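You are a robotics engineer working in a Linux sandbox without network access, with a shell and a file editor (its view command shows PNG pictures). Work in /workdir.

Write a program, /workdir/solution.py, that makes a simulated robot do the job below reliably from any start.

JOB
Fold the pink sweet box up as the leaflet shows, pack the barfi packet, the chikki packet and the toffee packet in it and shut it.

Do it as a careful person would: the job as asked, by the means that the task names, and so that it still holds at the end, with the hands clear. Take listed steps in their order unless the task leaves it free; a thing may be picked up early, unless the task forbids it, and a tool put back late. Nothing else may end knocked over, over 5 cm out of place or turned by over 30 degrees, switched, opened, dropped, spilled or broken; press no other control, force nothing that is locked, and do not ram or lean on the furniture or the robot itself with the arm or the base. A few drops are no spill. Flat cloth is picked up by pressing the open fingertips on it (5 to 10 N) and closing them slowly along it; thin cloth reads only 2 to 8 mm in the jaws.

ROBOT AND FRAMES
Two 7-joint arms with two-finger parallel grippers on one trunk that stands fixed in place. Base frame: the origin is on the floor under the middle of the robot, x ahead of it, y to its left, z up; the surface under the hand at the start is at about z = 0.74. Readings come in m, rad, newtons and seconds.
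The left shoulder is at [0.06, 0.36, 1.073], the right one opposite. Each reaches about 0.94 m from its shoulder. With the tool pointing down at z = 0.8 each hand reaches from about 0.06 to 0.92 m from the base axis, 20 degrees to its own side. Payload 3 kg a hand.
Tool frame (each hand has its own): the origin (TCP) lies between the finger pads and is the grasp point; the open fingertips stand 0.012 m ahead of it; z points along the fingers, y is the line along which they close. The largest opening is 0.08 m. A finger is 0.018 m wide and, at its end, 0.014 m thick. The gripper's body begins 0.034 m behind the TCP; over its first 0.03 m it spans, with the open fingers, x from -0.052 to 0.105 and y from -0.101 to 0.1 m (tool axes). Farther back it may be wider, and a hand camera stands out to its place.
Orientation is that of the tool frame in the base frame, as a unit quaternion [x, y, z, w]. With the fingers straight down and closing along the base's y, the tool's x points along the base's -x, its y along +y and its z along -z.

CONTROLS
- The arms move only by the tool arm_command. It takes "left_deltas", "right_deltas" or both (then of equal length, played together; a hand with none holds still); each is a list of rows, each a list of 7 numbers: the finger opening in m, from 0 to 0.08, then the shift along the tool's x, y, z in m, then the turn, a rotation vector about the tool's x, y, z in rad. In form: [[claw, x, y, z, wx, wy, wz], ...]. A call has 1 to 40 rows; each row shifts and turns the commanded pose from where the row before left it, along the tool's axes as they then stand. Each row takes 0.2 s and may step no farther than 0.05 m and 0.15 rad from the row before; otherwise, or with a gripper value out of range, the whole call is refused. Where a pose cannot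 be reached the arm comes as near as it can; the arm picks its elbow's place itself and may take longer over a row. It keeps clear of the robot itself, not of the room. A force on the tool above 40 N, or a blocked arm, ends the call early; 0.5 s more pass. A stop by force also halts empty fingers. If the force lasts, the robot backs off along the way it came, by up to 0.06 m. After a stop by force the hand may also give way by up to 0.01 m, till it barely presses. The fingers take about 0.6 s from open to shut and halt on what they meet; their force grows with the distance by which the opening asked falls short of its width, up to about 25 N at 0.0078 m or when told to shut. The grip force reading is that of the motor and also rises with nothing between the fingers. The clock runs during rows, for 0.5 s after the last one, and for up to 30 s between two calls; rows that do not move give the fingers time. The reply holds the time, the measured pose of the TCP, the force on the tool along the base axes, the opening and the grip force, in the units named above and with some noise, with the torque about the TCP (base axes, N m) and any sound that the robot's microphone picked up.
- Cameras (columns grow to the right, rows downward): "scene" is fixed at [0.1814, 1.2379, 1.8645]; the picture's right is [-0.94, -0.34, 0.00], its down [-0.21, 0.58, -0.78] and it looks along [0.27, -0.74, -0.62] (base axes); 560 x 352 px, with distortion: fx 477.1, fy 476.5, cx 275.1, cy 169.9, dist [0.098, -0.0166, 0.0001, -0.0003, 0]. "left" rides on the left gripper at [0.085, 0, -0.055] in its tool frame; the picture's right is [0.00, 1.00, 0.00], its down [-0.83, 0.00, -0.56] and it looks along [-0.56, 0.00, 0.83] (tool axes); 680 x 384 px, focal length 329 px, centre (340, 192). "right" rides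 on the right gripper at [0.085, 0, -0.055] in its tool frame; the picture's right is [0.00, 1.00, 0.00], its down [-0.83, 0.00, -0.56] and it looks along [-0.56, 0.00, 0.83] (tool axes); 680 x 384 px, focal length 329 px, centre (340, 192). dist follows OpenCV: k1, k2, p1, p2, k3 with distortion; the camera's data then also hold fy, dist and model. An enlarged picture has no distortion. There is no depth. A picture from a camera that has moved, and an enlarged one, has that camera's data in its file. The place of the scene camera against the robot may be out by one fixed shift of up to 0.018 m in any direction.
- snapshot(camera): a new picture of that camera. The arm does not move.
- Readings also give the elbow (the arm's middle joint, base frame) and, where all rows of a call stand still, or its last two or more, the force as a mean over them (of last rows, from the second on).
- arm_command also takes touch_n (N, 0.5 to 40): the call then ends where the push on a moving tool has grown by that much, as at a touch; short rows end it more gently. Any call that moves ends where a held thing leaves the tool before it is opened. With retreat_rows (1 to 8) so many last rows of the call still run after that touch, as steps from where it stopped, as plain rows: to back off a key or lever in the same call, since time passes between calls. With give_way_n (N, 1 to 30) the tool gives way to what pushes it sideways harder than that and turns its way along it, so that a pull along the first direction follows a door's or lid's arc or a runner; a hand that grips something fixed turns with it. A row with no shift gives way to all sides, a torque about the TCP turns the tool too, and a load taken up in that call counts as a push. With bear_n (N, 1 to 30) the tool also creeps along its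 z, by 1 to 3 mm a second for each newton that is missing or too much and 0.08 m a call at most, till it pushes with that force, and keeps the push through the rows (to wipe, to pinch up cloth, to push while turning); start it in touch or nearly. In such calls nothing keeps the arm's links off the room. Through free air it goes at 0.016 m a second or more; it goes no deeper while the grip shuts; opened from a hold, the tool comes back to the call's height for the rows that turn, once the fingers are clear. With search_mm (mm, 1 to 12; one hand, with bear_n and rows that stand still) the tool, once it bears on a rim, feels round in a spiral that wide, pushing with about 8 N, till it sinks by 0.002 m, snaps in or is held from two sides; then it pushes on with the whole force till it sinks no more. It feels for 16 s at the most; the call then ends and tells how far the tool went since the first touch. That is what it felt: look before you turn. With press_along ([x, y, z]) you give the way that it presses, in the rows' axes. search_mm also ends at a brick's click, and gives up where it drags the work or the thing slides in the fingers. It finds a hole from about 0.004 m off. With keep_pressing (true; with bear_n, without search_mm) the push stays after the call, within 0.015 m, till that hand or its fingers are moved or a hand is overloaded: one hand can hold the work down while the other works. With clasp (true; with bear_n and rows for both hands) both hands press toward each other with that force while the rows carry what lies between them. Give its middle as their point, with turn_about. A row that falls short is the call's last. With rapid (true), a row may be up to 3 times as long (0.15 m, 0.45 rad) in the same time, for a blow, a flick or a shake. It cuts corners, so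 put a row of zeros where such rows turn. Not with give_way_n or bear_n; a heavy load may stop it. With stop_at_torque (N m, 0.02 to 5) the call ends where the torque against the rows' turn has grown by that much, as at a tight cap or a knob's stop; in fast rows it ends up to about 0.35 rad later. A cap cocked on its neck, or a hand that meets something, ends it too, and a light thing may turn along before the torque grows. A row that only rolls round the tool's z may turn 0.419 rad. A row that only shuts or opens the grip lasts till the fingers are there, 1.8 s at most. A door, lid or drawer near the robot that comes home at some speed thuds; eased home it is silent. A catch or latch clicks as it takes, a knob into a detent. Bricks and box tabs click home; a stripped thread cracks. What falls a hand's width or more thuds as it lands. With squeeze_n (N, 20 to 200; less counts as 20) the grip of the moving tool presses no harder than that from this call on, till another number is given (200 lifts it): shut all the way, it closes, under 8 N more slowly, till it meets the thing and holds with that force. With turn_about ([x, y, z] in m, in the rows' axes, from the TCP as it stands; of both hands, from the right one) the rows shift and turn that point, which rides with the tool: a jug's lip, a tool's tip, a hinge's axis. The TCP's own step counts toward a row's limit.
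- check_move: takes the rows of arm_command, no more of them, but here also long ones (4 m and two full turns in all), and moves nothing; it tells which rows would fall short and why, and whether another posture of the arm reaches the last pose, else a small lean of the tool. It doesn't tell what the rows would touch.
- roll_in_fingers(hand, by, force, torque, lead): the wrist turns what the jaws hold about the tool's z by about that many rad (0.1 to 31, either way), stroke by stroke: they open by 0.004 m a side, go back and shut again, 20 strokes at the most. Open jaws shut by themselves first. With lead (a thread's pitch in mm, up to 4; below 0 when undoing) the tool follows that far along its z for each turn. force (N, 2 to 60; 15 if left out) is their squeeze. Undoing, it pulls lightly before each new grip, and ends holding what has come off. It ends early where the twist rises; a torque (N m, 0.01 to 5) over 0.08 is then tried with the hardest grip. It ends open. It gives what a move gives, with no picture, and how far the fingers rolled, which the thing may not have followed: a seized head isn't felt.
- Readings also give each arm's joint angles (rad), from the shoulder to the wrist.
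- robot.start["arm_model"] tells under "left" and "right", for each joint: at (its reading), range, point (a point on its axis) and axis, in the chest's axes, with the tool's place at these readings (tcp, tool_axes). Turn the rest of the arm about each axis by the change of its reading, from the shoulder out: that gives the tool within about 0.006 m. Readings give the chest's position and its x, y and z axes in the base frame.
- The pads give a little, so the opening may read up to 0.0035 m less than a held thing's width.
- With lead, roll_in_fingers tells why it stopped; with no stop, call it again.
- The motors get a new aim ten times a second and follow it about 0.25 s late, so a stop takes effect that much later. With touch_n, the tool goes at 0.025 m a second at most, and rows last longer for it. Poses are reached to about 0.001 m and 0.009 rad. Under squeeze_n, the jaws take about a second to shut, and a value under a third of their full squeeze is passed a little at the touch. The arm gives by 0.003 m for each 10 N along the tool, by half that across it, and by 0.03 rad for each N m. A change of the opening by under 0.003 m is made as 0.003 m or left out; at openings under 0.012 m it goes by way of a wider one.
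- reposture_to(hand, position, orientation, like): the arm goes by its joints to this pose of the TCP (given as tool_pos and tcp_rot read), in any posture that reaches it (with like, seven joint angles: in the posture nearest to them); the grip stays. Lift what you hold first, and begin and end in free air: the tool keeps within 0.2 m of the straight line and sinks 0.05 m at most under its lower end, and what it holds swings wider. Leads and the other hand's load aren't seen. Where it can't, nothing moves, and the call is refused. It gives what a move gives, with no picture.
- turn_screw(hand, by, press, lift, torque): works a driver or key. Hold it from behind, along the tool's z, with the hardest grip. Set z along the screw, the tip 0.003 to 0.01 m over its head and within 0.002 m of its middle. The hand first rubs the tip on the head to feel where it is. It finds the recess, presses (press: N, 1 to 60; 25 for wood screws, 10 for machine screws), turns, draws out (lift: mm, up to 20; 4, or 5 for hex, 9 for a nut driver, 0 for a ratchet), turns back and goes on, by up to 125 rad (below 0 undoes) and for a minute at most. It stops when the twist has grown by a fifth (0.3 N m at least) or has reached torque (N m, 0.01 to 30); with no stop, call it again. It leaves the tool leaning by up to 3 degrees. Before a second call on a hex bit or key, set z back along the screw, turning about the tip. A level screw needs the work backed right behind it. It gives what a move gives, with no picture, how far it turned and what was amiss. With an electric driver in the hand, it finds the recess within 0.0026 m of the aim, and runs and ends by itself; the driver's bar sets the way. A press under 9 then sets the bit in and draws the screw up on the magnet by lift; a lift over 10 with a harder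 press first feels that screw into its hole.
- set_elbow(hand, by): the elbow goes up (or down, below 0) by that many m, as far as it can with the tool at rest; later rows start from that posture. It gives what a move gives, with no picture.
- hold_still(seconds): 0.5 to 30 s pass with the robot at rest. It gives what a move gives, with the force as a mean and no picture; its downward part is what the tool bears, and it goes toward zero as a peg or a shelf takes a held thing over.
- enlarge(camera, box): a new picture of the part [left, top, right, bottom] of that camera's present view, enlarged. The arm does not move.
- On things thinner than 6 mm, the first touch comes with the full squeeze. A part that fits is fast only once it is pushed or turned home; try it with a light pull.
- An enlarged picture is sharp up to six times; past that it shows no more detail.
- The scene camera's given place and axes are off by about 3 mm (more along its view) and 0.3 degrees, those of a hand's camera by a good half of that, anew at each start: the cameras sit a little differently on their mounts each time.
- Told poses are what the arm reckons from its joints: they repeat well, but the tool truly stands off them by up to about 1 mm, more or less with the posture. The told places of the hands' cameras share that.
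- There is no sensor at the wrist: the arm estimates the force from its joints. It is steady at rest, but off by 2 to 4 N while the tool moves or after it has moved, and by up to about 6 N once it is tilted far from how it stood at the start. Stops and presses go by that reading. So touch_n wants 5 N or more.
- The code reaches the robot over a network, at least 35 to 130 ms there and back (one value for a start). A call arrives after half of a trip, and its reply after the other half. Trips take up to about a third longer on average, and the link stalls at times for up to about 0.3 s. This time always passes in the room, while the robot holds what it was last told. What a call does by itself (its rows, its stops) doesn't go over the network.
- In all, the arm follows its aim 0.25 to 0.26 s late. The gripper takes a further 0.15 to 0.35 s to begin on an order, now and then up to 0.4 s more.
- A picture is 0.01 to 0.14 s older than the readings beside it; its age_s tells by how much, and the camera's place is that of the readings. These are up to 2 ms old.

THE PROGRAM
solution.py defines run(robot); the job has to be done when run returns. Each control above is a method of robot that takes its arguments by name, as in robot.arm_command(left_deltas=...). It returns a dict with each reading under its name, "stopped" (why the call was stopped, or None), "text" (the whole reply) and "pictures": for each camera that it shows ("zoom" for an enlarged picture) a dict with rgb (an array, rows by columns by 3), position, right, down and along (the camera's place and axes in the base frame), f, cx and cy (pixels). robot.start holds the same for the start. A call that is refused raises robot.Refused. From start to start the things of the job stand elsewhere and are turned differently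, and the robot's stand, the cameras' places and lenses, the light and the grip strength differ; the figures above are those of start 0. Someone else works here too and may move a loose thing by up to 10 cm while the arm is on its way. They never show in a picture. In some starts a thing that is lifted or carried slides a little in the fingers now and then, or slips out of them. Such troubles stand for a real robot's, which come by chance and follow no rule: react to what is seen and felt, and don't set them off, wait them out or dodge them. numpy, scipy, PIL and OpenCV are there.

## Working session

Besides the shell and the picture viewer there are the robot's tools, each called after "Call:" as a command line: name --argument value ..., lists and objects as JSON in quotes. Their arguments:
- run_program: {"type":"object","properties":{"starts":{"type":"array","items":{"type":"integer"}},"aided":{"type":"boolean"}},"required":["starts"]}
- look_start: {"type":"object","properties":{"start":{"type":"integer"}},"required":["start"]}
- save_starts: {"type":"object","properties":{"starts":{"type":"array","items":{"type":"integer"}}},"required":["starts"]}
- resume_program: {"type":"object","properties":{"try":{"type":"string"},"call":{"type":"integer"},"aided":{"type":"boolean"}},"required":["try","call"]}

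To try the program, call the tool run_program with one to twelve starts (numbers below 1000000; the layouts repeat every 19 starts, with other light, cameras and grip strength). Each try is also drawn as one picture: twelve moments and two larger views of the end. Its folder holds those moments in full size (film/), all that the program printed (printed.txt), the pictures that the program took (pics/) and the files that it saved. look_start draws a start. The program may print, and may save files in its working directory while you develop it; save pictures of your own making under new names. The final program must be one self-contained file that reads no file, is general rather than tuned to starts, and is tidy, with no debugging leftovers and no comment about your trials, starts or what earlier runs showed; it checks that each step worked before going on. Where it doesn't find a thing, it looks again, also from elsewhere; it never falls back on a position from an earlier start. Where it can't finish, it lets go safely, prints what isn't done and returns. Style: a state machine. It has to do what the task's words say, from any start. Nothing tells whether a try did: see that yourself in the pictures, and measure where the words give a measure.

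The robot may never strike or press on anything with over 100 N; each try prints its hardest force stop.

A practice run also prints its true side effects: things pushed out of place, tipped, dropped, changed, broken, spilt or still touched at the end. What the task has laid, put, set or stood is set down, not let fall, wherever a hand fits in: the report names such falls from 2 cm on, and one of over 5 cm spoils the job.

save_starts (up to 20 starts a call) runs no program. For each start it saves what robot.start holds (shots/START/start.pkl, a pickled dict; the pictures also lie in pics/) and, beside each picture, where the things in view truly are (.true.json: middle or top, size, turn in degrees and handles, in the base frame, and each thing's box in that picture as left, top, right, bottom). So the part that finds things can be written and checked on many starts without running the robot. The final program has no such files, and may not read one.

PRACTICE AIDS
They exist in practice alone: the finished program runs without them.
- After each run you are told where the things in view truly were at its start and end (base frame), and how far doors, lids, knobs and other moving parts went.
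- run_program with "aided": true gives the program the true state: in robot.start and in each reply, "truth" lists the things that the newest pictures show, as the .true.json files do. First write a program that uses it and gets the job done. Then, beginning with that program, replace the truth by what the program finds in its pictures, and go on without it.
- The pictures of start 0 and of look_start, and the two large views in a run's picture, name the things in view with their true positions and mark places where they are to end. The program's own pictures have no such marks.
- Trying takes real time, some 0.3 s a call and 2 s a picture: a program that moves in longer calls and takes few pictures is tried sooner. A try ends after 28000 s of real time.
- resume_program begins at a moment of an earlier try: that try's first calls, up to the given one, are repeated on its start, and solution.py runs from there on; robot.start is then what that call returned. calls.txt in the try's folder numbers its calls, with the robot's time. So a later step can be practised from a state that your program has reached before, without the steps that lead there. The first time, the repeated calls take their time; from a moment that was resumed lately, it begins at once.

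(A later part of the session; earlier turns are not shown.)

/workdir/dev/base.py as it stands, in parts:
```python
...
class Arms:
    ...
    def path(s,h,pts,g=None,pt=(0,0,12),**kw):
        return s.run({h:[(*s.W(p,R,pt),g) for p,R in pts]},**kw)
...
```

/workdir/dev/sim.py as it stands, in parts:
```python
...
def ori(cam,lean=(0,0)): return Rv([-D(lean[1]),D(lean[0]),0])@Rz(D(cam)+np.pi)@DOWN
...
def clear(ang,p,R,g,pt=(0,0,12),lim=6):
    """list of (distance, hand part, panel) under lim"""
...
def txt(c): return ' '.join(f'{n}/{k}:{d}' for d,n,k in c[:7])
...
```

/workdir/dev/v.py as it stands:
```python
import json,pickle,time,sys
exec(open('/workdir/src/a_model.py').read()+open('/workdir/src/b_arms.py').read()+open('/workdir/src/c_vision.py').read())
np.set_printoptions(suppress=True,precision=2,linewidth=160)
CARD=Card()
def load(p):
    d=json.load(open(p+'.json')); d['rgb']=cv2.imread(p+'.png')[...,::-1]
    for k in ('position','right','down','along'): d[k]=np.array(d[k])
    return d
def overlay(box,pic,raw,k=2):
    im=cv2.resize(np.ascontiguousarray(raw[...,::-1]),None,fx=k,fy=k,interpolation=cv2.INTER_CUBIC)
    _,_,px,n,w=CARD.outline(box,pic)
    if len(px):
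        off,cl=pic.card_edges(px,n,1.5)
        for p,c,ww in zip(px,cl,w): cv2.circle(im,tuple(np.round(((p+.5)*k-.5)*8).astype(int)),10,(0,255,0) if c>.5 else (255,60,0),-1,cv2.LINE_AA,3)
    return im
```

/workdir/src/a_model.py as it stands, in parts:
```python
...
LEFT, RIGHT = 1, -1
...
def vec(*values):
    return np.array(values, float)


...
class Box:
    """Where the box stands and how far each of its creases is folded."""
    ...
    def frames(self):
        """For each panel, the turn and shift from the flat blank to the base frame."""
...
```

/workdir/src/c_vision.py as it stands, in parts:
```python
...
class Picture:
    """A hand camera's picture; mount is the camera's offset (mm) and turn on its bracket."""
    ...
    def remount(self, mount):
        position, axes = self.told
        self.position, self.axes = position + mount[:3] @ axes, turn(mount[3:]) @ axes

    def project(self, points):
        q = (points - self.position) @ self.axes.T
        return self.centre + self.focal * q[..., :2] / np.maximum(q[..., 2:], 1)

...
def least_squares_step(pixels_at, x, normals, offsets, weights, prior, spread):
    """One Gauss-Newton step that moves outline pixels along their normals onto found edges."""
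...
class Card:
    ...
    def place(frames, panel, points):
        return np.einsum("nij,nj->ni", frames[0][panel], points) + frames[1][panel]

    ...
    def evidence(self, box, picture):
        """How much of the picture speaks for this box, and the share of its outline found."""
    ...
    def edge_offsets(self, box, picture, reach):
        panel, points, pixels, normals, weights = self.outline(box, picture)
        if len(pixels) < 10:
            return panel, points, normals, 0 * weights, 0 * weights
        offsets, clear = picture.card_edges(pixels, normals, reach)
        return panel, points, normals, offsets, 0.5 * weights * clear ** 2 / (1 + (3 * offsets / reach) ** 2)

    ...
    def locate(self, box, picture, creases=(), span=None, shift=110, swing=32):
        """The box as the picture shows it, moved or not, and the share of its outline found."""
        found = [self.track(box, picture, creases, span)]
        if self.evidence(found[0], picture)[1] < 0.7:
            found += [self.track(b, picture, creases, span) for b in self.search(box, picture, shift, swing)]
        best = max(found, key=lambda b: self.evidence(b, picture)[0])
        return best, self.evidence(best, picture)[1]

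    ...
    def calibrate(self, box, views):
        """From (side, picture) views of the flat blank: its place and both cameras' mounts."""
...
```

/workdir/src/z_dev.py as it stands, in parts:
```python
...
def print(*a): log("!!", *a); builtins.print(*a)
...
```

View /workdir/runs/038_start9/film.png

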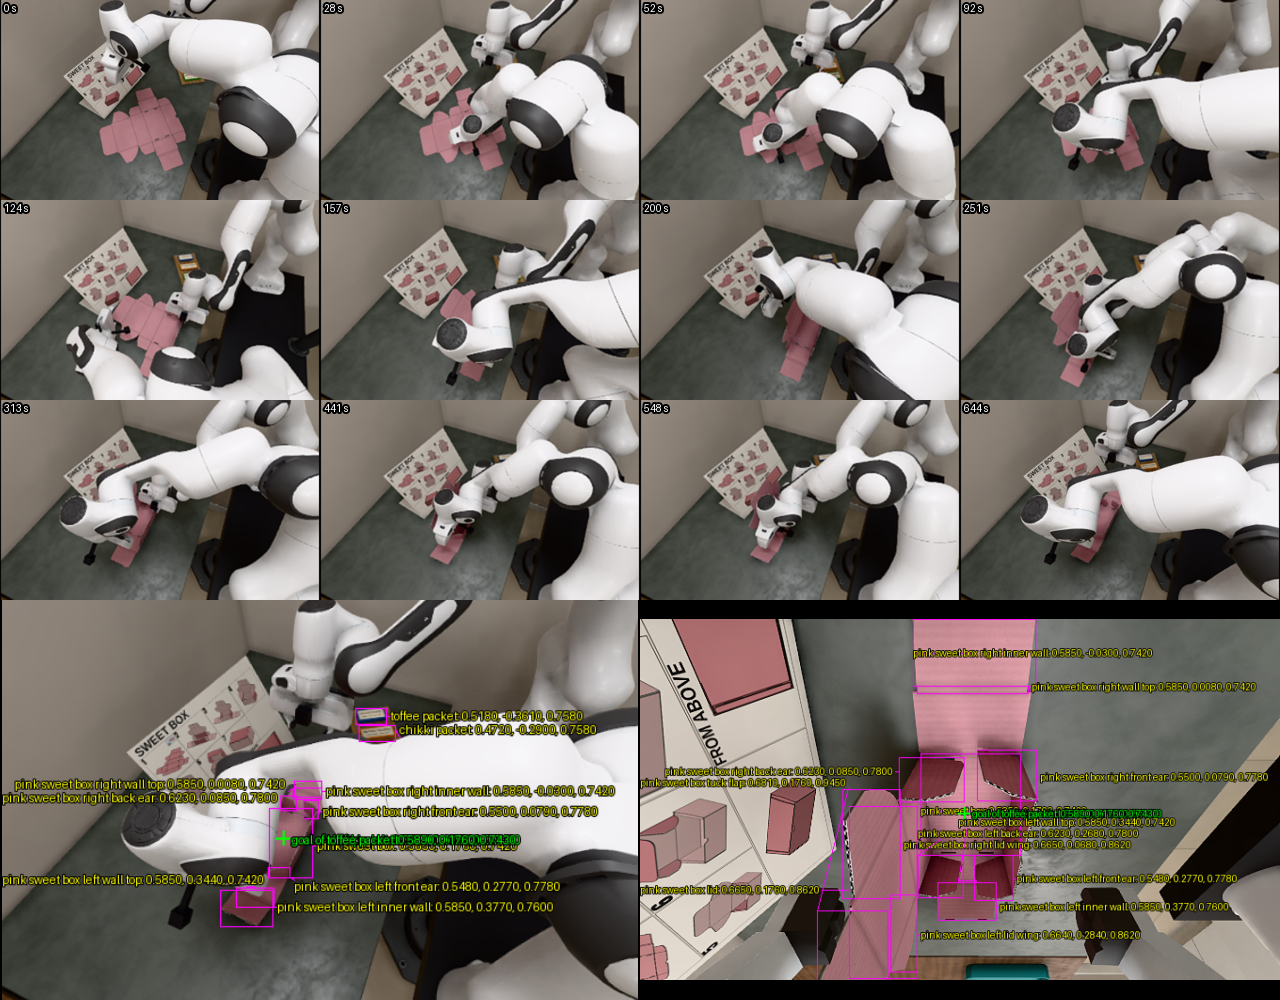

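```bash
cd /workdir && sed -n '60,200p' dev/sim.py; cat runs/038_start9/pics/$(ls runs/038_start9/pics | grep json | sed -n 20p) | head -40; python3 -c "
import pickle; d=pickle.load(open('shots/0/start.pkl','rb')); print(d.keys()); print(d['arm_model']['left'])" | cut -c1-1500
```

```text
        for n,b in H.items():
            d=sdbox(Q,b).min()-1.4
            if d<lim: out.append((round(d,1),n,k))
        q=np.c_[np.hypot(Q[:,0],Q[:,1])-48,np.abs(Q[:,2]+180)-82]
        d=(np.linalg.norm(np.maximum(q,0),axis=1)+np.minimum(q.max(1),0)).min()-1.4
        if d<lim: out.append((round(d,1),'wrist',k))
    for n,b in H.items():
        d=(corners(b)@R.T+o)[:,2].min()
        if d<lim and not n.startswith('tip'): out.append((round(d,1),n,'table'))
    return sorted(out)
def txt(c): return ' '.join(f'{n}/{k}:{d}' for d,n,k in c[:7])
_st=pickle.load(open('/workdir/shots/0/start.pkl','rb')); AM=_st['arm_model']; CH=np.array(_st['chest position'])
def fk(h,q):
    m=AM[h]; R=np.eye(3); t=np.zeros(3); P=[];Ax=[]
    for i in range(7):
        a=np.array(m['axis'][i]);a/=np.linalg.norm(a);p=np.array(m['point'][i])
        P.append(R@p+t+CH);Ax.append(R@a); Ri=Rv(a*(q[i]-m['at'][i])); t=R@(p-Ri@p)+t; R=R@Ri
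    return R@np.array(m['tcp'])+t+CH,R@np.array(m['tool_axes']).T,np.array(P),np.array(Ax)
def ik(h,p,R,q=None,n=120):
    m=AM[h]; lo,hi=np.array(m['range']).T; q=np.array(m['at'] if q is None else q,float)
    for it in range(n):
        x,Rx,P,Ax=fk(h,q); e=np.r_[p-x,0.3*Rot.from_matrix(R@Rx.T).as_rotvec()]
        J=np.r_[np.cross(Ax,x-P).T,0.3*Ax.T]; Ji=J.T@np.linalg.inv(J@J.T+1e-4*np.eye(6))
        z=-0.25*((2*q-lo-hi)/(hi-lo))**3*(it<n-15)
        dq=Ji@e+(np.eye(7)-Ji@J)@z; q=np.clip(q+dq*min(1,0.25/(np.abs(dq).max()+1e-9)),lo,hi)
    mg=np.minimum(q-lo,hi-q)
    return q,np.linalg.norm(e)*1000,mg
SG={h:np.sign(AM[h]['axis'][6][2]) for h in AM if h in('left','right')}
class Cell:
    def __init__(s,x=0.53,y=0.05,yaw=0): s.O=np.array([x,y,0.74]); s.B=Rz(D(yaw))
    def arm(s,h,p,R,pt=(0,0,12),q=None):
        if q is None:
            q=np.array(AM[h]['at']); x=(s.B@R)[:,0]; az=np.degrees(np.arctan2(-x[1],-x[0])); lo=-235 if h=='left' else -100
            az=(az-lo)%360+lo; q[6]=np.clip(q[6]+D(az)*SG[h],*AM[h]['range'][6])
        return ik(h,s.O+s.B@tcp(p,R,pt)/1000,s.B@R,q)
    def cloud(s,h,q,g):
        """spheres (x,y,z,r) in box mm"""
        x,R,P,Ax=fk(h,q); loc=lambda a:(np.array(a)-s.O)@s.B*1000; S=[]
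        top=x-R[:,2]*0.207
        for a,b,r in ((P[1],P[2],65),(P[2],P[3],62),(P[3],P[4],62),(P[4],top,52),(top-R[:,2]*0.03,x-R[:,2]*0.13,48),(P[4]-Ax[5]*0.05,P[4]+Ax[5]*0.05,50)):
            S+=[(*c,r) for c in loc(np.linspace(a,b,8))]
        for n,b in parts(g).items():
            G=np.stack(np.meshgrid(*[np.linspace(a,c,int((c-a)/14)+2) for a,c in b]),-1).reshape(-1,3)
            S+=[(*c,1) for c in loc(G@R.T/1000+x)]
        return np.array(S)
    def pair(s,L,Rr,qs=(None,None)):
        """L, Rr: (p,R,g[,pt]); returns text on IK and the gap between the arms"""
        C=[];o=''
        for h,a,q0 in (('left',L,qs[0]),('right',Rr,qs[1])):
            if a is None: continue
            q,e,mg=s.arm(h,a[0],a[1],a[3] if len(a)>3 else (0,0,12),q0); C.append(s.cloud(h,q,a[2]))
            P=fk(h,q)[2]; o+=f'{h[0]}:err{e:.0f} s{np.linalg.norm(P[5]-P[1])*1000:.0f} j{mg.argmin()+1}={np.degrees(mg.min()):.0f} low{(C[-1][:48,2]-C[-1][:48,3]).min():.0f} '
        if len(C)==2:
            d=np.linalg.norm(C[0][:,None,:3]-C[1][None,:,:3],axis=2)-C[0][:,None,3]-C[1][None,:,3]
            i,j=np.unravel_index(d.argmin(),d.shape); o+=f"gap{d.min():.0f}({'arm' if i<48 else 'hand'}/{'arm' if j<48 else 'hand'})"
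        return o
def draw(ang,hands=(),views=((180,25),(90,10),(180,89)),size=420,scale=0.8,centre=(20,0,70)):
    F=[];T=frames(ang)
    for k,(_,_,_,P) in PAN.items():
        P=np.c_[np.array(P,float),np.zeros(len(P))]; F.append((P@T[k][0].T+T[k][1],(170,160,245)))
    for a,col in zip(hands,((230,200,120),(140,220,140))):
        p,R,g=a[:3]; o=tcp(p,R,a[3] if len(a)>3 else (0,0,12)); H=parts(g); H['w']=np.array([(-42,42),(-42,42),(-260,-98)],float)
        for b in H.values():
            c=corners(b)@R.T+o
            for f in ((0,1,3,2),(4,5,7,6),(0,1,5,4),(2,3,7,6),(0,2,6,4),(1,3,7,5)): F.append((c[list(f)],col))
    out=[]
    for az,el in views:
        d=np.array([np.cos(D(az))*np.cos(D(el)),np.sin(D(az))*np.cos(D(el)),np.sin(D(el))]); r=np.cross([0,0,1],d);r/=np.linalg.norm(r);up=np.cross(d,r)
        im=np.full((size,size,3),255,np.uint8); zb=np.full((size,size),-1e9); yy,xx=np.mgrid[:size,:size]
        for P,col in F:
            P=P-centre; Q=np.c_[size/2+scale*P@r,size/2-scale*P@up]; m=np.zeros((size,size),np.uint8)
            cv2.fillPoly(m,[Q.round().astype('i4')],1); cv2.polylines(m,[Q.round().astype('i4')],True,2)
            c=np.linalg.lstsq(np.c_[Q,np.ones(len(Q))],P@d,rcond=1e-4)[0]; z=np.clip(c[0]*xx+c[1]*yy+c[2],(P@d).min(),(P@d).max())+(m==2)*1.5
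            n=np.cross(P[1]-P[0],P[2]-P[1]);n/=np.linalg.norm(n); k=(m>0)&(z>zb); zb[k]=z[k]
            im[k]=np.array(col)*(0.65+0.35*abs(n@[0.3,0.5,0.8])); im[k&(m==2)]=40
        out.append(im)
    return np.hstack(out)
{"position": [0.4434, 0.4742, 1.0213], "right": [1.0, 0.0045, -0.0003], "down": [0.0033, -0.7198, 0.6941], "along": [0.0029, -0.6941, -0.7198], "f": 328.8, "cx": 340.0, "cy": 192.0, "age_s": 0.089}dict_keys(['stopped', 'text', 't', 'left_tool_pos', 'left_tcp_rot', 'left_force', 'left_ft_torque', 'left_gripper_width', 'left_grip_force', 'left_joint angles', 'left_elbow', 'right_tool_pos', 'right_tcp_rot', 'right_force', 'right_ft_torque', 'right_gripper_width', 'right_grip_force', 'right_joint angles', 'right_elbow', 'chest position', 'chest axes', 'pictures', 'arm_model'])
{'at': [0.24016, 0.27733, 0.07889, 1.94953, -0.02723, 0.9156, 0.33318], 'range': [[-2.86234, 2.86234], [-1.72788, 1.72788], [-2.86234, 2.86234], [0.10472, 3.03687], [-2.86234, 2.86234], [-0.57596, 3.12414], [-3.64774, 2.07694]], 'point': [[0.06, 0.36, 0.0], [0.06, 0.36, 0.0], [0.144, 0.3394, 0.3039], [0.2193, 0.3143, 0.2814], [0.5554, 0.2006, 0.1128], [0.5554, 0.2006, 0.1128], [0.6385, 0.1718, 0.0058]], 'axis': [[0.0, 0.0, -1.0], [0.2378, 0.9713, 0.0], [-0.266, 0.0651, -0.9618], [0.3107, 0.9503, -0.0216], [-0.7495, 0.2589, 0.6093], [0.3265, 0.9452, 0.0], [-0.0001, 0.0001, 1.0]], 'slides': [False, False, False, False, False, False, False], 'tcp': [0.6386, 0.1718, -0.0942], 'tool_axes': [[-1.0, -0.0006, -0.0001], [-0.0006, 1.0, -0.0001], [0.0001, -0.0001, -1.0]]}
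```

```bash
cd /workdir && cat > dev/r.py <<'E'
exec(open('/workdir/dev/v.py').read())
import glob
def recs(run):
    R=pickle.load(open(f'/workdir/runs/{run}/rec.pkl','rb'))
    files=[f for f in sorted(glob.glob(f'/workdir/runs/{run}/pics/*.png'),key=lambda f:int(f.split('/')[-1].split('_')[0])) if '/000_' not in f and 'scene' not in f]
    files=files[-len(R):]
    for x,f in zip(R,files): x['file']=f[:-4]
    return R
def picof(x,mount=None):
    d=dict(x['cam']); d['rgb']=cv2.imread(x['file']+'.png')[...,::-1]
    return Picture(d,x['mount'] if mount is None else mount,x['hands']),d['rgb']
def tile(ims,cols,out='/workdir/pics/m.png'):
    while len(ims)%cols: ims.append(ims[0]*0)
    cv2.imwrite(out,np.vstack([np.hstack(ims[r:r+cols]) for r in range(0,len(ims),cols)]))
E
cat > dev/q7.py <<'E'
exec(open('/workdir/dev/r.py').read())
R=recs('038_start1'); V_=[(x['side'],*picof(x)) for x in R[1:5]]
box=CARD.locate(Box(*R[1]['box']),V_[-1][1])[0]
b,m=CARD.calibrate(box,[v[:2] for v in V_]); print(m,b.origin,b.angles)
tile([overlay(b,p,raw,1) for _,p,raw in V_],2)
E
python3 dev/q7.py
```

```text
{1: array([-0.51,  1.21,  1.36,  0.17,  0.03, -0.  ]), -1: array([-0.01,  0.64,  1.51,  0.07, -0.  , -0.01])} [513.11 113.89 739.96] {'front': np.float64(5.302997833300474), 'back': np.float64(4.196961902654638), 'lid': np.float64(-3.427767323222133), 'flap': np.float64(-1.1788486125380049), 'left front ear': np.float64(3.862547743686401), 'left back ear': np.float64(5.312603373051816), 'left outer wall': 0.0, 'left wall top': 0.0, 'left inner wall': 0.0, 'left wing': np.float64(1.110502040313029), 'right front ear': np.float64(1.5508997568952625), 'right back ear': np.float64(4.141532203620751), 'right outer wall': 0.0, 'right wall top': 0.0, 'right inner wall': 0.0, 'right wing':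 np.float64(0.7844194736858049)}
```

View /workdir/pics/m.png

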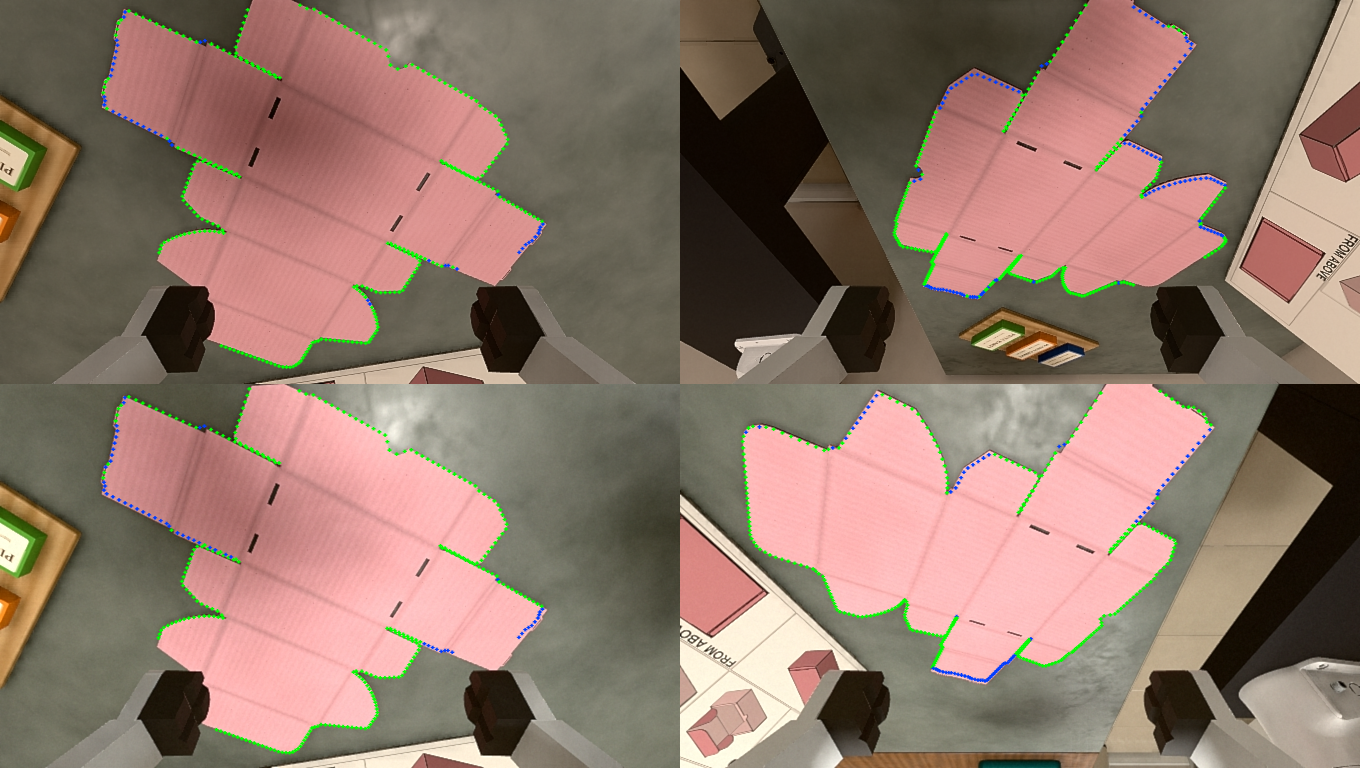

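```bash
cd /workdir && for s in $(seq 0 18); do for c in left right; do python3 -c "
import json; d=json.load(open('shots/$s/pics/000_$c.json')); print($s,'$c',{k:v for k,v in d.items() if k not in('position','right','down','along','age_s')})"; done; done; cat runs/038_start1/pics/003_left.json
```

```text
0 left {'f': 328.8, 'cx': 340.0, 'cy': 192.0}
0 right {'f': 328.8, 'cx': 340.0, 'cy': 192.0}
1 left {'f': 328.8, 'cx': 340.0, 'cy': 192.0}
1 right {'f': 328.8, 'cx': 340.0, 'cy': 192.0}
2 left {'f': 328.8, 'cx': 340.0, 'cy': 192.0}
2 right {'f': 328.8, 'cx': 340.0, 'cy': 192.0}
3 left {'f': 328.8, 'cx': 340.0, 'cy': 192.0}
3 right {'f': 328.8, 'cx': 340.0, 'cy': 192.0}
4 left {'f': 328.8, 'cx': 340.0, 'cy': 192.0}
4 right {'f': 328.8, 'cx': 340.0, 'cy': 192.0}
5 left {'f': 328.8, 'cx': 340.0, 'cy': 192.0}
5 right {'f': 328.8, 'cx': 340.0, 'cy': 192.0}
6 left {'f': 328.8, 'cx': 340.0, 'cy': 192.0}
6 right {'f': 328.8, 'cx': 340.0, 'cy': 192.0}
7 left {'f': 328.8, 'cx': 340.0, 'cy': 192.0}
7 right {'f': 328.8, 'cx': 340.0, 'cy': 192.0}
8 left {'f': 328.8, 'cx': 340.0, 'cy': 192.0}
8 right {'f': 328.8, 'cx': 340.0, 'cy': 192.0}
9 left {'f': 328.8, 'cx': 340.0, 'cy': 192.0}
9 right {'f': 328.8, 'cx': 340.0, 'cy': 192.0}
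10 left {'f': 328.8, 'cx': 340.0, 'cy': 192.0}
10 right {'f': 328.8, 'cx': 340.0, 'cy': 192.0}
11 left {'f': 328.8, 'cx': 340.0, 'cy': 192.0}
11 right {'f': 328.8, 'cx': 340.0, 'cy': 192.0}
12 left {'f': 328.8, 'cx': 340.0, 'cy': 192.0}
12 right {'f': 328.8, 'cx': 340.0, 'cy': 192.0}
13 left {'f': 328.8, 'cx': 340.0, 'cy': 192.0}
13 right {'f': 328.8, 'cx': 340.0, 'cy': 192.0}
14 left {'f': 328.8, 'cx': 340.0, 'cy': 192.0}
14 right {'f': 328.8, 'cx': 340.0, 'cy': 192.0}
15 left {'f': 328.8, 'cx': 340.0, 'cy': 192.0}
15 right {'f': 328.8, 'cx': 340.0, 'cy': 192.0}
16 left {'f': 328.8, 'cx': 340.0, 'cy': 192.0}
16 right {'f': 328.8, 'cx': 340.0, 'cy': 192.0}
17 left {'f': 328.8, 'cx': 340.0, 'cy': 192.0}
17 right {'f': 328.8, 'cx': 340.0, 'cy': 192.0}
18 left {'f': 328.8, 'cx': 340.0, 'cy': 192.0}
18 right {'f': 328.8, 'cx': 340.0, 'cy': 192.0}
{"position": [0.3995, 0.1311, 1.1792], "right": [0.0025, 1.0, -0.0022], "down": [0.924, -0.0015, 0.3822], "along": [0.3822, -0.0029, -0.924], "f": 328.8, "cx": 340.0, "cy": 192.0, "age_s": 0.046}
```

```bash
cd /workdir && python3 - <<'E'
import json,numpy as np
np.set_printoptions(suppress=True,precision=1,linewidth=200)
for s in range(19):
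    T={}
    for c in ('scene','left','right'):
        d=json.load(open(f'shots/{s}/pics/000_{c}.true.json'))
        d=d if isinstance(d,list) else d.get('things',d)
        for t in d: T[t['name']]=t
    if s==0: print(T['pink sweet box'],T['pink sweet box left inner wall'])
    b=T['pink sweet box']; o=np.array(b['centre'])
    def dist(n): 
        n='pink sweet box '+n
        return round(1000*np.linalg.norm(np.array(T[n]['centre'])-o),1) if n in T else None
    def sz(n):
        n='pink sweet box '+n
        return 1000*np.array(T[n]['size'][:2]) if n in T and 'size' in T[n] else None
    print(s,1000*np.array(b['size']),[dist(n) for n in ('left inner wall','right inner wall','front wall','back wall','lid','tuck flap')],sz('left inner wall'),sz('lid'),[1000*np.array(T[k]['size']) for k in T if 'packet' in k][:3])
E
```

```text
{'name': 'pink sweet box', 'centre': [0.569, 0.142, 0.741], 'size': [0.186, 0.108, 0.003], 'yaw': -101.0, 'tilt': 0, 'foot_top_z': [0.74, 0.743], 'box': [562, 93, 680, 195]} {'name': 'pink sweet box left inner wall', 'centre': [0.607, 0.344, 0.741], 'handles': [[0.612, 0.371, 0.741]], 'moves': 'turns', 'axis': [0.98, -0.18, 0.0], 'pivot': [0.601, 0.31, 0.741], 'now': 0.0, 'shut_open': [90.0, 0.0]}
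0 [186. 108.   3.] [np.float64(205.5), None, np.float64(89.4), np.float64(89.6), np.float64(178.1), None] None None [array([105.,  54.,  16.]), array([110.,  46.,  16.]), array([95., 50., 16.])]
1 [186. 108.   3.] [np.float64(206.2), None, np.float64(89.0), np.float64(89.4), np.float64(177.1), None] None None [array([105.,  54.,  16.]), array([110.,  46.,  16.]), array([95., 50., 16.])]
2 [186. 108.   3.] [np.float64(206.0), np.float64(206.0), np.float64(89.0), np.float64(90.0), np.float64(178.0), None] None None [array([105.,  54.,  16.]), array([110.,  46.,  16.]), array([95., 50., 16.])]
3 [186. 108.   3.] [None, None, None, np.float64(90.2), np.float64(177.4), np.float64(261.6)] None None [array([105.,  54.,  16.]), array([110.,  46.,  16.]), array([95., 50., 16.])]
4 [186. 108.   3.] [None, None, np.float64(89.4), np.float64(89.4), np.float64(177.7), None] None None [array([105.,  54.,  16.]), array([110.,  46.,  16.]), array([95., 50., 16.])]
5 [186. 108.   3.] [None, np.float64(205.7), None, np.float64(89.7), np.float64(177.5), np.float64(262.2)] None None [array([105.,  54.,  16.]), array([110.,  46.,  16.]), array([95., 50., 16.])]
6 [186. 108.   3.] [np.float64(205.1), None, np.float64(89.1), np.float64(89.8), None, None] None None [array([105.,  54.,  16.]), array([110.,  46.,  16.]), array([95., 50., 16.])]
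7 [186. 108.   3.] [np.float64(206.0), np.float64(206.0), np.float64(89.3), np.float64(90.0), None, None] None None [array([105.,  54.,  16.]), array([110.,  46.,  16.]), array([95., 50., 16.])]
8 [186. 108.   3.] [np.float64(205.4), None, np.float64(89.6), np.float64(89.7), np.float64(177.2), np.float64(261.8)] None None [array([105.,  54.,  16.]), array([110.,  46.,  16.]), array([95., 50., 16.])]
9 [186. 108.   3.] [None, np.float64(206.5), np.float64(89.1), np.float64(89.8), np.float64(178.2), None] None None [array([105.,  54.,  16.]), array([110.,  46.,  16.]), array([95., 50., 16.])]
10 [186. 108.   3.] [None, None, None, np.float64(90.0), np.float64(178.1), np.float64(262.2)] None None [array([105.,  54.,  16.]), array([110.,  46.,  16.]), array([95., 50., 16.])]
11 [186. 108.   3.] [None, np.float64(206.5), np.float64(89.8), np.float64(89.5), np.float64(177.1), None] None None [array([105.,  54.,  16.]), array([110.,  46.,  16.]), array([95., 50., 16.])]
12 [186. 108.   3.] [None, None, None, np.float64(89.7), np.float64(177.4), np.float64(262.1)] None None [array([105.,  54.,  16.]), array([110.,  46.,  16.]), array([95., 50., 16.])]
13 [186. 108.   3.] [None, np.float64(206.5), None, np.float64(89.5), np.float64(177.7), np.float64(262.2)] None None [array([105.,  54.,  16.]), array([110.,  46.,  16.]), array([95., 50., 16.])]
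14 [186. 108.   3.] [None, np.float64(206.1), np.float64(89.0), np.float64(90.0), None, None] None None [array([105.,  54.,  16.]), array([110.,  46.,  16.]), array([95., 50., 16.])]
15 [186. 108.   3.] [np.float64(206.2), None, None, np.float64(89.7), np.float64(177.3), np.float64(261.7)] None None [array([105.,  54.,  16.]), array([110.,  46.,  16.]), array([95., 50., 16.])]
16 [186. 108.   3.] [None, None, np.float64(89.5), np.float64(89.2), np.float64(177.5), np.float64(261.6)] None None [array([105.,  54.,  16.]), array([110.,  46.,  16.]), array([95., 50., 16.])]
17 [186. 108.   3.] [np.float64(205.5), None, None, np.float64(89.8), np.float64(177.4), np.float64(261.8)] None None [array([105.,  54.,  16.]), array([110.,  46.,  16.]), array([95., 50., 16.])]
18 [186. 108.   3.] [np.float64(205.2), None, None, np.float64(90.1), np.float64(176.8), np.float64(261.5)] None None [array([105.,  54.,  16.]), array([110.,  46.,  16.]), array([95., 50., 16.])]
```

```bash
cd /workdir && cat > dev/q7.py <<'E'
exec(open('/workdir/dev/r.py').read())
def calib(box,views,spread,wt,reaches=(10,8,6,4,3,3,2,2)):
    def build(x):
        mounts={LEFT:x[4:11],RIGHT:x[11:]}
        for side,p in views: p.remount(mounts[side][:6]); p.focal=328.8*(1+mounts[side][6]/100)
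        return Box(x[:3],x[3]),mounts
    def pixels_at(x):
        fr=build(x)[0].frames()
        return np.vstack([p.project(CARD.place(fr,*e[:2])) for (_,p),e in zip(views,found)])
    x=prior=vec(*box.origin[:2],740,box.yaw,*np.zeros(14))
    for reach in reaches:
        found=[CARD.edge_offsets(build(x)[0],p,reach) for _,p in views]
        n,o,w=(np.concatenate([f[k] for f in found]) for k in (2,3,4))
        x=least_squares_step(pixels_at,x,n,o,wt*w,prior,spread)
    b,m=build(x)
    return b,m,np.sqrt((w*o*o).sum()/w.sum()),(w*o).sum()/w.sum()
for run in ('038_start1','038_start0','038_start9','038_start4'):
    R=recs(run); V_=[(x['side'],picof(x,np.zeros(6))[0]) for x in R[1:5]]
    t=[t for t in R[1]['truth'] if t['name']=='pink sweet box'][0]; print(run,t['centre'])
    for name,sp,wt in (('old',[1.2,1.2,1.8,.15,.15,.15,1e-3],.1),('weak',[3,3,6,.3,.3,.3,1e-3],1),('focal',[2,2,3,.3,.3,.3,2],1)):
        b,m,rms,mean=calib(Box(*R[1]['box']),V_,vec(20,20,4,5,*2*sp),wt)
        print(' ',name,b.origin,m[1],m[-1],round(rms,2),round(mean,2),np.array([CARD.evidence(b,p)[1] for _,p in V_]))
E
python3 dev/q7.py
```

```text
038_start1 [0.513, 0.113, 0.741]
  old [513.67 114.78 743.7 ] [-0.34  1.63  2.38  0.14  0.03  0.03  0.  ] [ 0.09  0.52  3.12 -0.    0.01 -0.02  0.  ] 0.41 0.14 [0.98 0.98 0.97 0.95]
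  weak [513.56 114.67 742.2 ] [-0.59  1.49  3.91  0.06  0.01  0.05  0.  ] [ 1.02  0.95  4.98 -0.19  0.14 -0.02  0.  ] 0.35 0.05 [0.98 0.98 0.97 0.97]
  focal [513.6  114.65 741.99] [-0.55  0.98  1.7   0.14  0.02  0.04  0.73] [ 0.95  0.52  3.32 -0.12  0.14 -0.04  0.56] 0.35 0.05 [0.98 0.98 0.97 0.97]
038_start0 [0.569, 0.142, 0.741]
  old [569.06 142.76 740.33] [-0.66 -0.07  0.48 -0.03  0.11 -0.01  0.  ] [ 0.6  -0.03  0.61 -0.01 -0.06  0.05  0.  ] 0.42 0.08 [0.98 0.98 0.97 0.96]
  weak [568.43 142.63 737.72] [-0.97 -1.32  2.56 -0.09  0.13  0.05 -0.  ] [ 2.1  -1.4   3.02 -0.05  0.08  0.21 -0.  ] 0.38 0.05 [0.98 0.98 0.97 0.96]
  focal [568.51 142.63 738.03] [-0.9  -1.15  1.74 -0.08  0.13  0.06  0.16] [ 1.85 -1.18  2.51 -0.06  0.06  0.21  0.06] 0.38 0.05 [0.98 0.98 0.97 0.96]
038_start9 [0.506, 0.162, 0.741]
  old [505.63 163.55 740.37] [-0.43  0.86 -0.5   0.08  0.05 -0.02 -0.  ] [-0.32 -0.2   1.88 -0.04  0.03  0.02  0.  ] 0.36 0.05 [0.98 0.99 0.97 0.96]
  weak [505.53 163.47 739.97] [-0.44  1.08 -0.3   0.04  0.08 -0.07  0.  ] [-0.12 -0.41  2.61 -0.08  0.07  0.01  0.  ] 0.34 0.02 [0.98 0.99 0.97 0.97]
  focal [505.57 163.5  739.86] [-0.42  0.7  -1.56  0.1   0.08 -0.06  0.42] [-0.11 -0.67  1.05 -0.03  0.07  0.01  0.5 ] 0.34 0.02 [0.98 0.99 0.97 0.97]
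038_start4 [0.425, 0.073, 0.741]
  old [425.68  73.16 742.66] [-0.3  -0.84  1.82 -0.13  0.03  0.05  0.  ] [-0.31  0.82 -0.64  0.06  0.06 -0.04 -0.  ] 0.42 0.09 [0.97 0.97 0.98 0.96]
  weak [425.49  73.2  741.34] [-0.4  -0.96  3.2  -0.23  0.02  0.06 -0.  ] [ 0.51  1.25  0.23 -0.09  0.17 -0.16  0.  ] 0.38 0.06 [0.97 0.97 0.98 0.97]
  focal [425.51  73.2  741.41] [-0.39 -0.97  2.4  -0.22  0.02  0.06  0.21] [ 0.48  1.12 -0.4  -0.06  0.17 -0.16  0.16] 0.39 0.06 [0.97 0.97 0.98 0.97]
```

```bash
cd /workdir && sed -n '/== shut the lid/,$p' runs/038_start0/moves.txt | sed -E 's/ ([lr][fb]e|[lr][otiw])=[-0-9]+//g' | cut -c1-130 | head -10; sed -n '/== fold the flap/,/== pack the chikki/p' runs/038_start0/moves.txt | sed -E 's/ ([lr][fb]e|[lr][otiw])=[-0-9]+//g' | cut -c1-130 | tail -21; grep -n "def hold_front" -A12 dev/prim.py; grep -n "hold_front" runs/03[3-6]_start0/solution.py | tail -5
```

```text
== shut the lid
#480 802.0 l[ 10.3 200.1 230.8] F[ 0.5  1.3 -0.9] g80.0  T=70 L=-65 B=89 F=89 true[ 0.2 -0.2] 0.0
#482 806.3 r[   2.3 -198.9  230.7] F[ 0.3  2.6 -1.4] g79.5  true[ 0.2 -0.6] 0.1
#483 808.4 r[-52.7 -30.1 109.8] F[-0.   0.6  0.6] g44.5  F=89 B=89 true[ 0.1 -0.4] 0.2
#484 809.2 l[ 10.2 199.9 230.7] F[ 1.1  1.1 -0.5] g80.0  F=89 B=89 true[ 0.1 -0.4] 0.2
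#486 813.0 r[-53.3 -32.3  52. ] F[2.1 1.  2.3] g44.7 touch F=89 B=89 true[-0.  -0.4] -0.0
#487 813.8 l[ 10.4 199.9 230.7] F[ 1.8  0.4 -0.1] g80.0  F=89 B=89 true[-0.  -0.4] -0.0
#488 815.8 r[-55.5 -31.8 180.3] F[ 1.3  1.7 -0.7] g44.5  F=89 L=-65 B=89 true[-0.2 -0.4] 0.0
#489 817.9 r[ -55.4 -179.5  210.4] F[0.2 0.7 0.1] g44.5  true[ 0.  -0.5] -0.0
#490 820.1 r[   3.4 -202.5  230.9] F[0.3 1.1 2.2] g79.5  true[ 0.  -0.5] -0.0
#401 680.8 r[  11.6 -199.4  229.9] F[ 0.9  2.9 -0.9] g80.0  true[-0.6 -0.6] 0.1
#402 681.5 r[  11.6 -199.4  230. ] F[ 0.9  3.  -0.8] g80.0  true[-0.6 -0.6] 0.1
#403 683.2 l[ 10.2 258.7 230.2] F[0.6 1.1 0.1] g80.0  T=70 L=-66 true[-0.6 -0.7] 0.1
#404 686.4 r[ -21.3 -444.8  320.9] F[ 1.1  1.6 -0.1] g80.0  T=70 L=-66 B=90 F=90 true[-0.7 -0.5] 0.1
#406 688.9 r[ 158.4 -370.1  166.7] F[-0.4  1.2  0.7] g80.0  T=70 L=-66 true[-0.6 -0.5] 0.1
#408 690.5 r[ 145.7 -367.2   67.5] F[0.2 1.1 0.8] g76.0  T=70 L=-66 true[-0.6 -0.5] 0.1
#410 691.8 r[ 145.5 -367.5   30.8] F[-0.6  0.3  2.5] g76.0  T=70 true[-0.6 -0.6] 0.1
#411 693.8 r[ 145.6 -366.7   12.5] F[0.2 0.6 1.2] g76.0 touch T=70 true[-0.6 -0.6] 0.1
#412 695.0 r[ 144.6 -367.1   18.8] F[ 2.1  0.7 -1.2] g76.0  T=70 true[-0.6 -0.6] 0.1
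#413 696.5 r[ 144.5 -367.    18.7] F[ 1.5  0.8 -0.2] g52.7  T=70 true[-0.6 -0.6] 0.1
#414 698.3 r[ 144.8 -367.   129.4] F[-0.7  0.2 -0.8] g52.7  T=70 L=-66 true[-0.6 -0.5] 0.1
#415 701.2 r[ -30.1 -190.2  149.8] F[ 0.8 -0.9 -0.5] g52.7  F=90 L=-66 B=90 true[-0.6 -0.6] 0.1
#416 702.1 l[ 10.7 199.5 230.5] F[-0.4  2.2  0.7] g80.0  F=90 true[-0.6 -0.6] 0.1
#418 704.2 r[ -8.7 -42.1 149.6] F[-0.2 -0.2 -0.1] g52.7  L=-66 F=90 B=90 T=70 true[ 0.2 -0.5] -0.1
#419 706.0 r[ -1.2 -42.6  84.7] F[0.3 1.5 0.4] g52.7  F=90 B=90 L=-66 true[ 0.2 -0.5] -0.1
#420 709.0 r[  4.7 -42.7  40.1] F[-1.2  1.6  1.4] g52.7  B=90 F=90 L=-66 true[ 0.2 -0.5] -0.1
#421 710.3 r[  4.5 -42.6  40. ] F[-1.3  1.7  2.1] g58.7  B=89 F=89 L=-65 true[-0.9 -0.5] -0.1
#423 713.4 r[-11.7 -41.7 169. ] F[1.1 0.4 0.5] g58.7  L=-65 F=89 B=89 T=70 true[-0.8 -0.5] -0.1
#424 714.3 l[ 11.1 199.1 230.4] F[ 0.3  1.2 -0.1] g80.0  L=-65 F=89 B=89 T=70 true[-0.8 -0.5] -0.1
#426 718.2 r[ 32.4  -0.3 177.2] F[-0.7  1.3 -1.4] g79.8  L=-65 T=70 B=89 F=89 true[ 0.2 -0.3] -0.0
== pack the chikki packet
```

```bash
cd /workdir && sed -n '/== pack the chikki/,/== shut/p' runs/038_start0/moves.txt | sed -E 's/ ([lr][fb]e|[lr][otiw]|[FBLT])=[-0-9]+//g' | cut -c1-100 | grep " r\[" ; python3 - <<'E'
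exec(open('/workdir/dev/r.py').read())
for x in recs('038_start0'):
    if x['call']>395 and x['call']<500:
        p,R,_=x['hands'][1]; print(x['call'],x['side'],Rotation.from_matrix(R).as_euler('zyx',degrees=True),end=' | ')
E
```

```text
#428 721.7 r[   9.5 -199.1  230.8] F[ 0.8  0.7 -0.8] g79.8  true[ 0.1 -0.6] -0.0
#430 725.8 r[ -21.2 -445.   321.8] F[ 0.1  2.2 -0.1] g79.8  true[ 0.1 -0.4] -0.0
#432 728.3 r[ 123.7 -449.9  169.6] F[ 1.2 -0.   0.9] g79.8  true[ 0.1 -0.4] -0.0
#434 730.3 r[  72.9 -429.1   68.7] F[0.3 1.1 0.3] g67.8  true[ 0.1 -0.4] -0.0
#436 731.5 r[  73.1 -428.7   32. ] F[-0.2  0.5  2. ] g67.8  true[ 0.1 -0.4] -0.0
#437 733.5 r[  72.7 -428.6   10.5] F[ 0.3 -0.6  2.2] g67.8 touch true[ 0.1 -0.4] -0.0
#438 734.7 r[  72.5 -428.4   17.5] F[ 0.5 -0.3  0.3] g67.8  true[ 0.1 -0.4] -0.0
#439 736.3 r[  72.6 -428.4   17.5] F[ 0.6 -0.4  0.2] g44.7  true[ 0.1 -0.4] -0.0
#440 738.0 r[  72.5 -428.2  130.3] F[ 1.8  1.5 -0.8] g44.7  true[ 0.1 -0.4] -0.0
#441 740.4 r[ -29.5 -190.   147.9] F[1.3 0.4 0.4] g44.7  true[ 0.1 -0.4] -0.0
#444 744.6 r[ -7.1  -0.1 142. ] F[-0.   0.3 -1.1] g44.7  true[ 0.2 -1. ] 0.1
#445 746.4 r[-1.1 -0.7 78.5] F[0.7 2.  0.5] g44.7  true[ 0.1 -1.1] 0.0
#446 749.4 r[ 4.3 -0.6 33.7] F[0.3 0.8 0.6] g44.7  true[ 0.2 -1.1] 0.1
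#447 750.8 r[ 4.3 -0.6 33.5] F[0.3 0.8 1.2] g50.8  true[ 0.2 -1.1] 0.1
#449 753.9 r[-11.2   0.1 163.1] F[ 1.1  0.5 -0.3] g50.8  true[ 0.2 -0.9] 0.1
#452 759.1 r[ 32.5  -1.7 191.1] F[-0.   1.6 -0.6] g79.8  true[ 0.1 -0.7] 0.0
#454 762.6 r[   8.6 -201.4  228.7] F[-0.5  1.9 -0.1] g79.8  true[ 0.1 -0.9] 0.0
#456 767.5 r[ -23.6 -445.9  319.6] F[ 0.1  1.7 -0.1] g79.8  true[ 0.1 -0.7] 0.0
#458 769.8 r[  86.2 -528.2  170.1] F[1.3 2.1 0.2] g79.8  true[ 0.1 -0.7] 0.0
#460 771.7 r[  36.9 -507.4   68.2] F[-0.3  1.5  1.6] g71.7  true[ 0.1 -0.7] 0.0
#462 773.0 r[  37.4 -507.    31.1] F[0.9 1.1 1.4] g71.7  true[ 0.1 -0.7] 0.0
#463 775.0 r[  38.1 -506.7   10.2] F[0.4 1.8 2.4] g71.7 touch true[ 0.1 -0.7] 0.0
#464 776.1 r[  38.  -506.9   16.9] F[-0.8  1.7 -1.1] g71.7  true[ 0.1 -0.7] 0.0
#465 777.7 r[  38.  -506.8   16.8] F[-0.9  1.6 -1.3] g48.5  true[ 0.1 -0.7] 0.0
#466 779.6 r[  37.7 -507.   130.4] F[-0.   0.5 -1.5] g48.5  true[ 0.1 -0.7] 0.0
#467 782.4 r[ -28.7 -190.1  149.4] F[ 1.2 -0.5 -0.4] g48.5  true[ 0.1 -0.7] 0.0
#470 786.6 r[ -6.7  -0.  149.9] F[ 0.2  1.  -0.3] g48.5  true[ 0.1 -0.3] 0.1
#471 788.4 r[ 0.9 -0.2 86.9] F[0.6 2.5 1.4] g48.5  true[ 0.1 -0.4] 0.0
#472 791.6 r[ 5.5  0.2 44. ] F[0.5 1.1 2.7] g48.5 touch true[ 0.2 -0.4] 0.1
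#473 793.1 r[ 5.9 -0.8 44. ] F[0.2 1.6 1.9] g54.5  true[ 0.2 -0.4] 0.1
#475 796.1 r[-10.9   0.  171.3] F[ 1.3  1.4 -1.8] g54.5  true[ 0.2 -0.3] 0.1
#478 801.0 r[ 32.7   0.  208.9] F[ 1.4  0.8 -1.1] g79.5  true[ 0.2 -0.2] 0.0
396 1 [  89.99    0.16 -171.89] | 405 -1 [-179.93  -13.78  179.66] | 407 -1 [-154.62  -20.08 -170.79] | 409 -1 [-155.41  -13.77 -174.03] | 417 1 [-90.4    6.73 179.94] | 425 1 [-90.15   6.81 179.85] | 427 -1 [-179.86  -19.    179.44] | 431 -1 [-179.82  -14.01  179.56] | 433 -1 [-154.68  -20.3  -171.22] | 435 -1 [-155.87    0.02  179.53] | 443 1 [-90.14   6.89 179.6 ] | 451 1 [-90.14   6.89 179.6 ] | 453 -1 [179.94 -19.11 179.64] | 457 -1 [-179.66  -14.25  179.93] | 459 -1 [-154.45  -20.31 -170.7 ] | 461 -1 [-155.76    0.06  179.75] | 469 1 [ -90.16    6.97 -179.99] | 477 1 [-89.98   6.81 179.67] | 479 -1 [-177.49  -18.63 -179.59] | 481 1 [-177.4   -18.64 -179.69] | 485 1 [  92.56    0.65 -172.55] | 493 1 [  92.29    0.84 -170.44] | 497 1 [  92.46    0.89 -172.64] | 
```

```bash
cd /workdir && sed -n '/^def run/,$p' runs/036_start0/solution.py | head -60 | cut -c1-220; grep -n "def pinch" -A10 dev/prim.py | cut -c1-200; grep -n "def close" -A22 dev/prim.py | cut -c1-220
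```

```text
def run(robot):
    A=Arms(robot); A.setbox(0.5775,0.148,-2); A.grip['left']=0.04; A.grip['right']=0.05
    A.go('right',(-65,-60,200),ori(-90,(0,-8)))
    grip_front(A,-1,v=33,lean=8)
    shut(A)
    A.go('left',(0,400,280),ori(120)); A.zoom('scene',(20,0,70),0.25); A.show('end','right')
```

```bash
cd /workdir && grep -n "def grip_front" -A10 dev/prim.py | cut -c1-200; grep -n "def shut" -A22 runs/036_start0/solution.py | cut -c1-200; cat runs/036_start0/printed.txt | cut -c1-170 | head -30
```

```text
76:def grip_front(A,s,N=12,v=62,lean=18,z=46):
77-    """the hand of side s takes the front wall near its own end"""
78-    h=HAND[s]; R=ori(90*s,(0,lean*s)); p=np.array([-55,v*s,z])
79-    A.path(h,[(p+Z*70,R),(p,R)],0.045,step=0.03)
80-    A.go(h,p,R,0.0); A.show(' grip',h)
81-    if N: bear(A,h,(0,0,N)); A.show('hold',h)
82-def drop_front(A,s):
83-    h=HAND[s]; bear(A,h,(0,0,0),n=1); nudge(A,h,(0,0,0),g=0.03); rise(A,h,130)
84-def side_path(s,u=-4):
85-    """(pose of the hand's centre at the fingertips, R, g)"""
86-    n=np.array([0,s,0.]); W=[]
359:def shut(A):
360-    h='left'; pt=(0,0,12.6)
361-    p,R=vpose(-64,71,0,e=46); p=p+[10,0,0]
362-    A.path(h,[((150,150,260),R),(p+Z*60,R),(p,R)],0.05,pt=pt); A.snap(h); A.show(' behind',h)
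363-    for W in ([(-64,71,0,50,46),(-52,85,10,50,47)],[(-45,100,18,50,47)],[(-35,112,25)],[(-28,115,24)]):
364-        A.path(h,[vpose(*w) for w in W],pt=pt,step=0.008); A.snap(h); A.show(f' v{W[-1][:2]}',h)
365-    bear(A,'right',(0,0,0),n=1); nudge(A,'right',(0,0,0),g=0.03); rise(A,'right',95); A.path('right',[((-100,-60,100),ori(-90,(0,-8))),((-100,-200,180),ori(-90))]); A.show(' alone',h)
366-    A.go('right',(-30,-250,130),ori(-90,(0,-10)))
367-    for W in ([(-15,116,21),(0,117,18)],[(10,118,14),(20,119,10)],[(30,120,3),(40,120,-4)],[(46,121,-9),(52,121,-14)],[(56,119,-17),(60,115,-20)]):
368-        A.path(h,[vpose(*w) for w in W],pt=pt,step=0.008); A.snap('right'); A.show(f' v{W[-1][:2]}',h)
369-    for W in ([(62,30,-12),(66,22,-5)],[(72,18,0),(78,16,0)],[(84,15,0)],[(88,15,0)],[(90,15,0)],[(92,15,0)]):
370-        A.path(h,[lpose(*w) for w in W],pt=pt,step=0.005); A.snap('right'); A.show(f' l{W[-1][:2]}',h)
371-    A.last=A.r.hold_still(seconds=6); A.show(' dwell',h)
372-    for k in range(3):
373-        nudge(A,h,(0,0,6+10*k)); A.snap('right'); A.show(' up',h)
374-    rise(A,h,200); A.last=A.r.hold_still(seconds=5); A.snap('right'); A.show(' end',h)
375-def run(robot):
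376-    A=Arms(robot); A.setbox(0.5775,0.148,-2); A.grip['left']=0.04; A.grip['right']=0.05
377-    A.go('right',(-65,-60,200),ori(-90,(0,-8)))
378-    grip_front(A,-1,v=33,lean=8)
379-    shut(A)
380-    A.go('left',(0,400,280),ori(120)); A.zoom('scene',(20,0,70),0.25); A.show('end','right')
```

```bash
cd /workdir && cat > dev/q8.py <<'E'
import sys; sys.path.insert(0,'dev')
from sim import *
base={'F':90,'B':90,**{s+k:90 for s in 'lr' for k in ('fe','be','o','t','i','w')}}
for z in (46,54):
  for L,T in ((-64,71),(-45,100),(-35,112),(-28,115)):
    print(z,L,txt([c for c in clear({**base,'L':L,'T':T},(-55,-33,z),ori(-90,(0,-8)),3,lim=15) if c[2]!='F']))
E
python3 dev/q8.py
```

```text
46 -64 body2/rw:9.6
46 -45 body2/rw:0.8 body/L:14.9
46 -35 body2/rw:0.8 body2/T:12.6 body/L:13.5
46 -28 body2/rw:0.8 body2/T:7.0 body/L:12.3
54 -64 body2/rw:10.5
54 -45 body2/rw:1.7
54 -35 body2/rw:0.9 body2/T:5.5
54 -28 body2/T:-0.9 body2/rw:0.9
```

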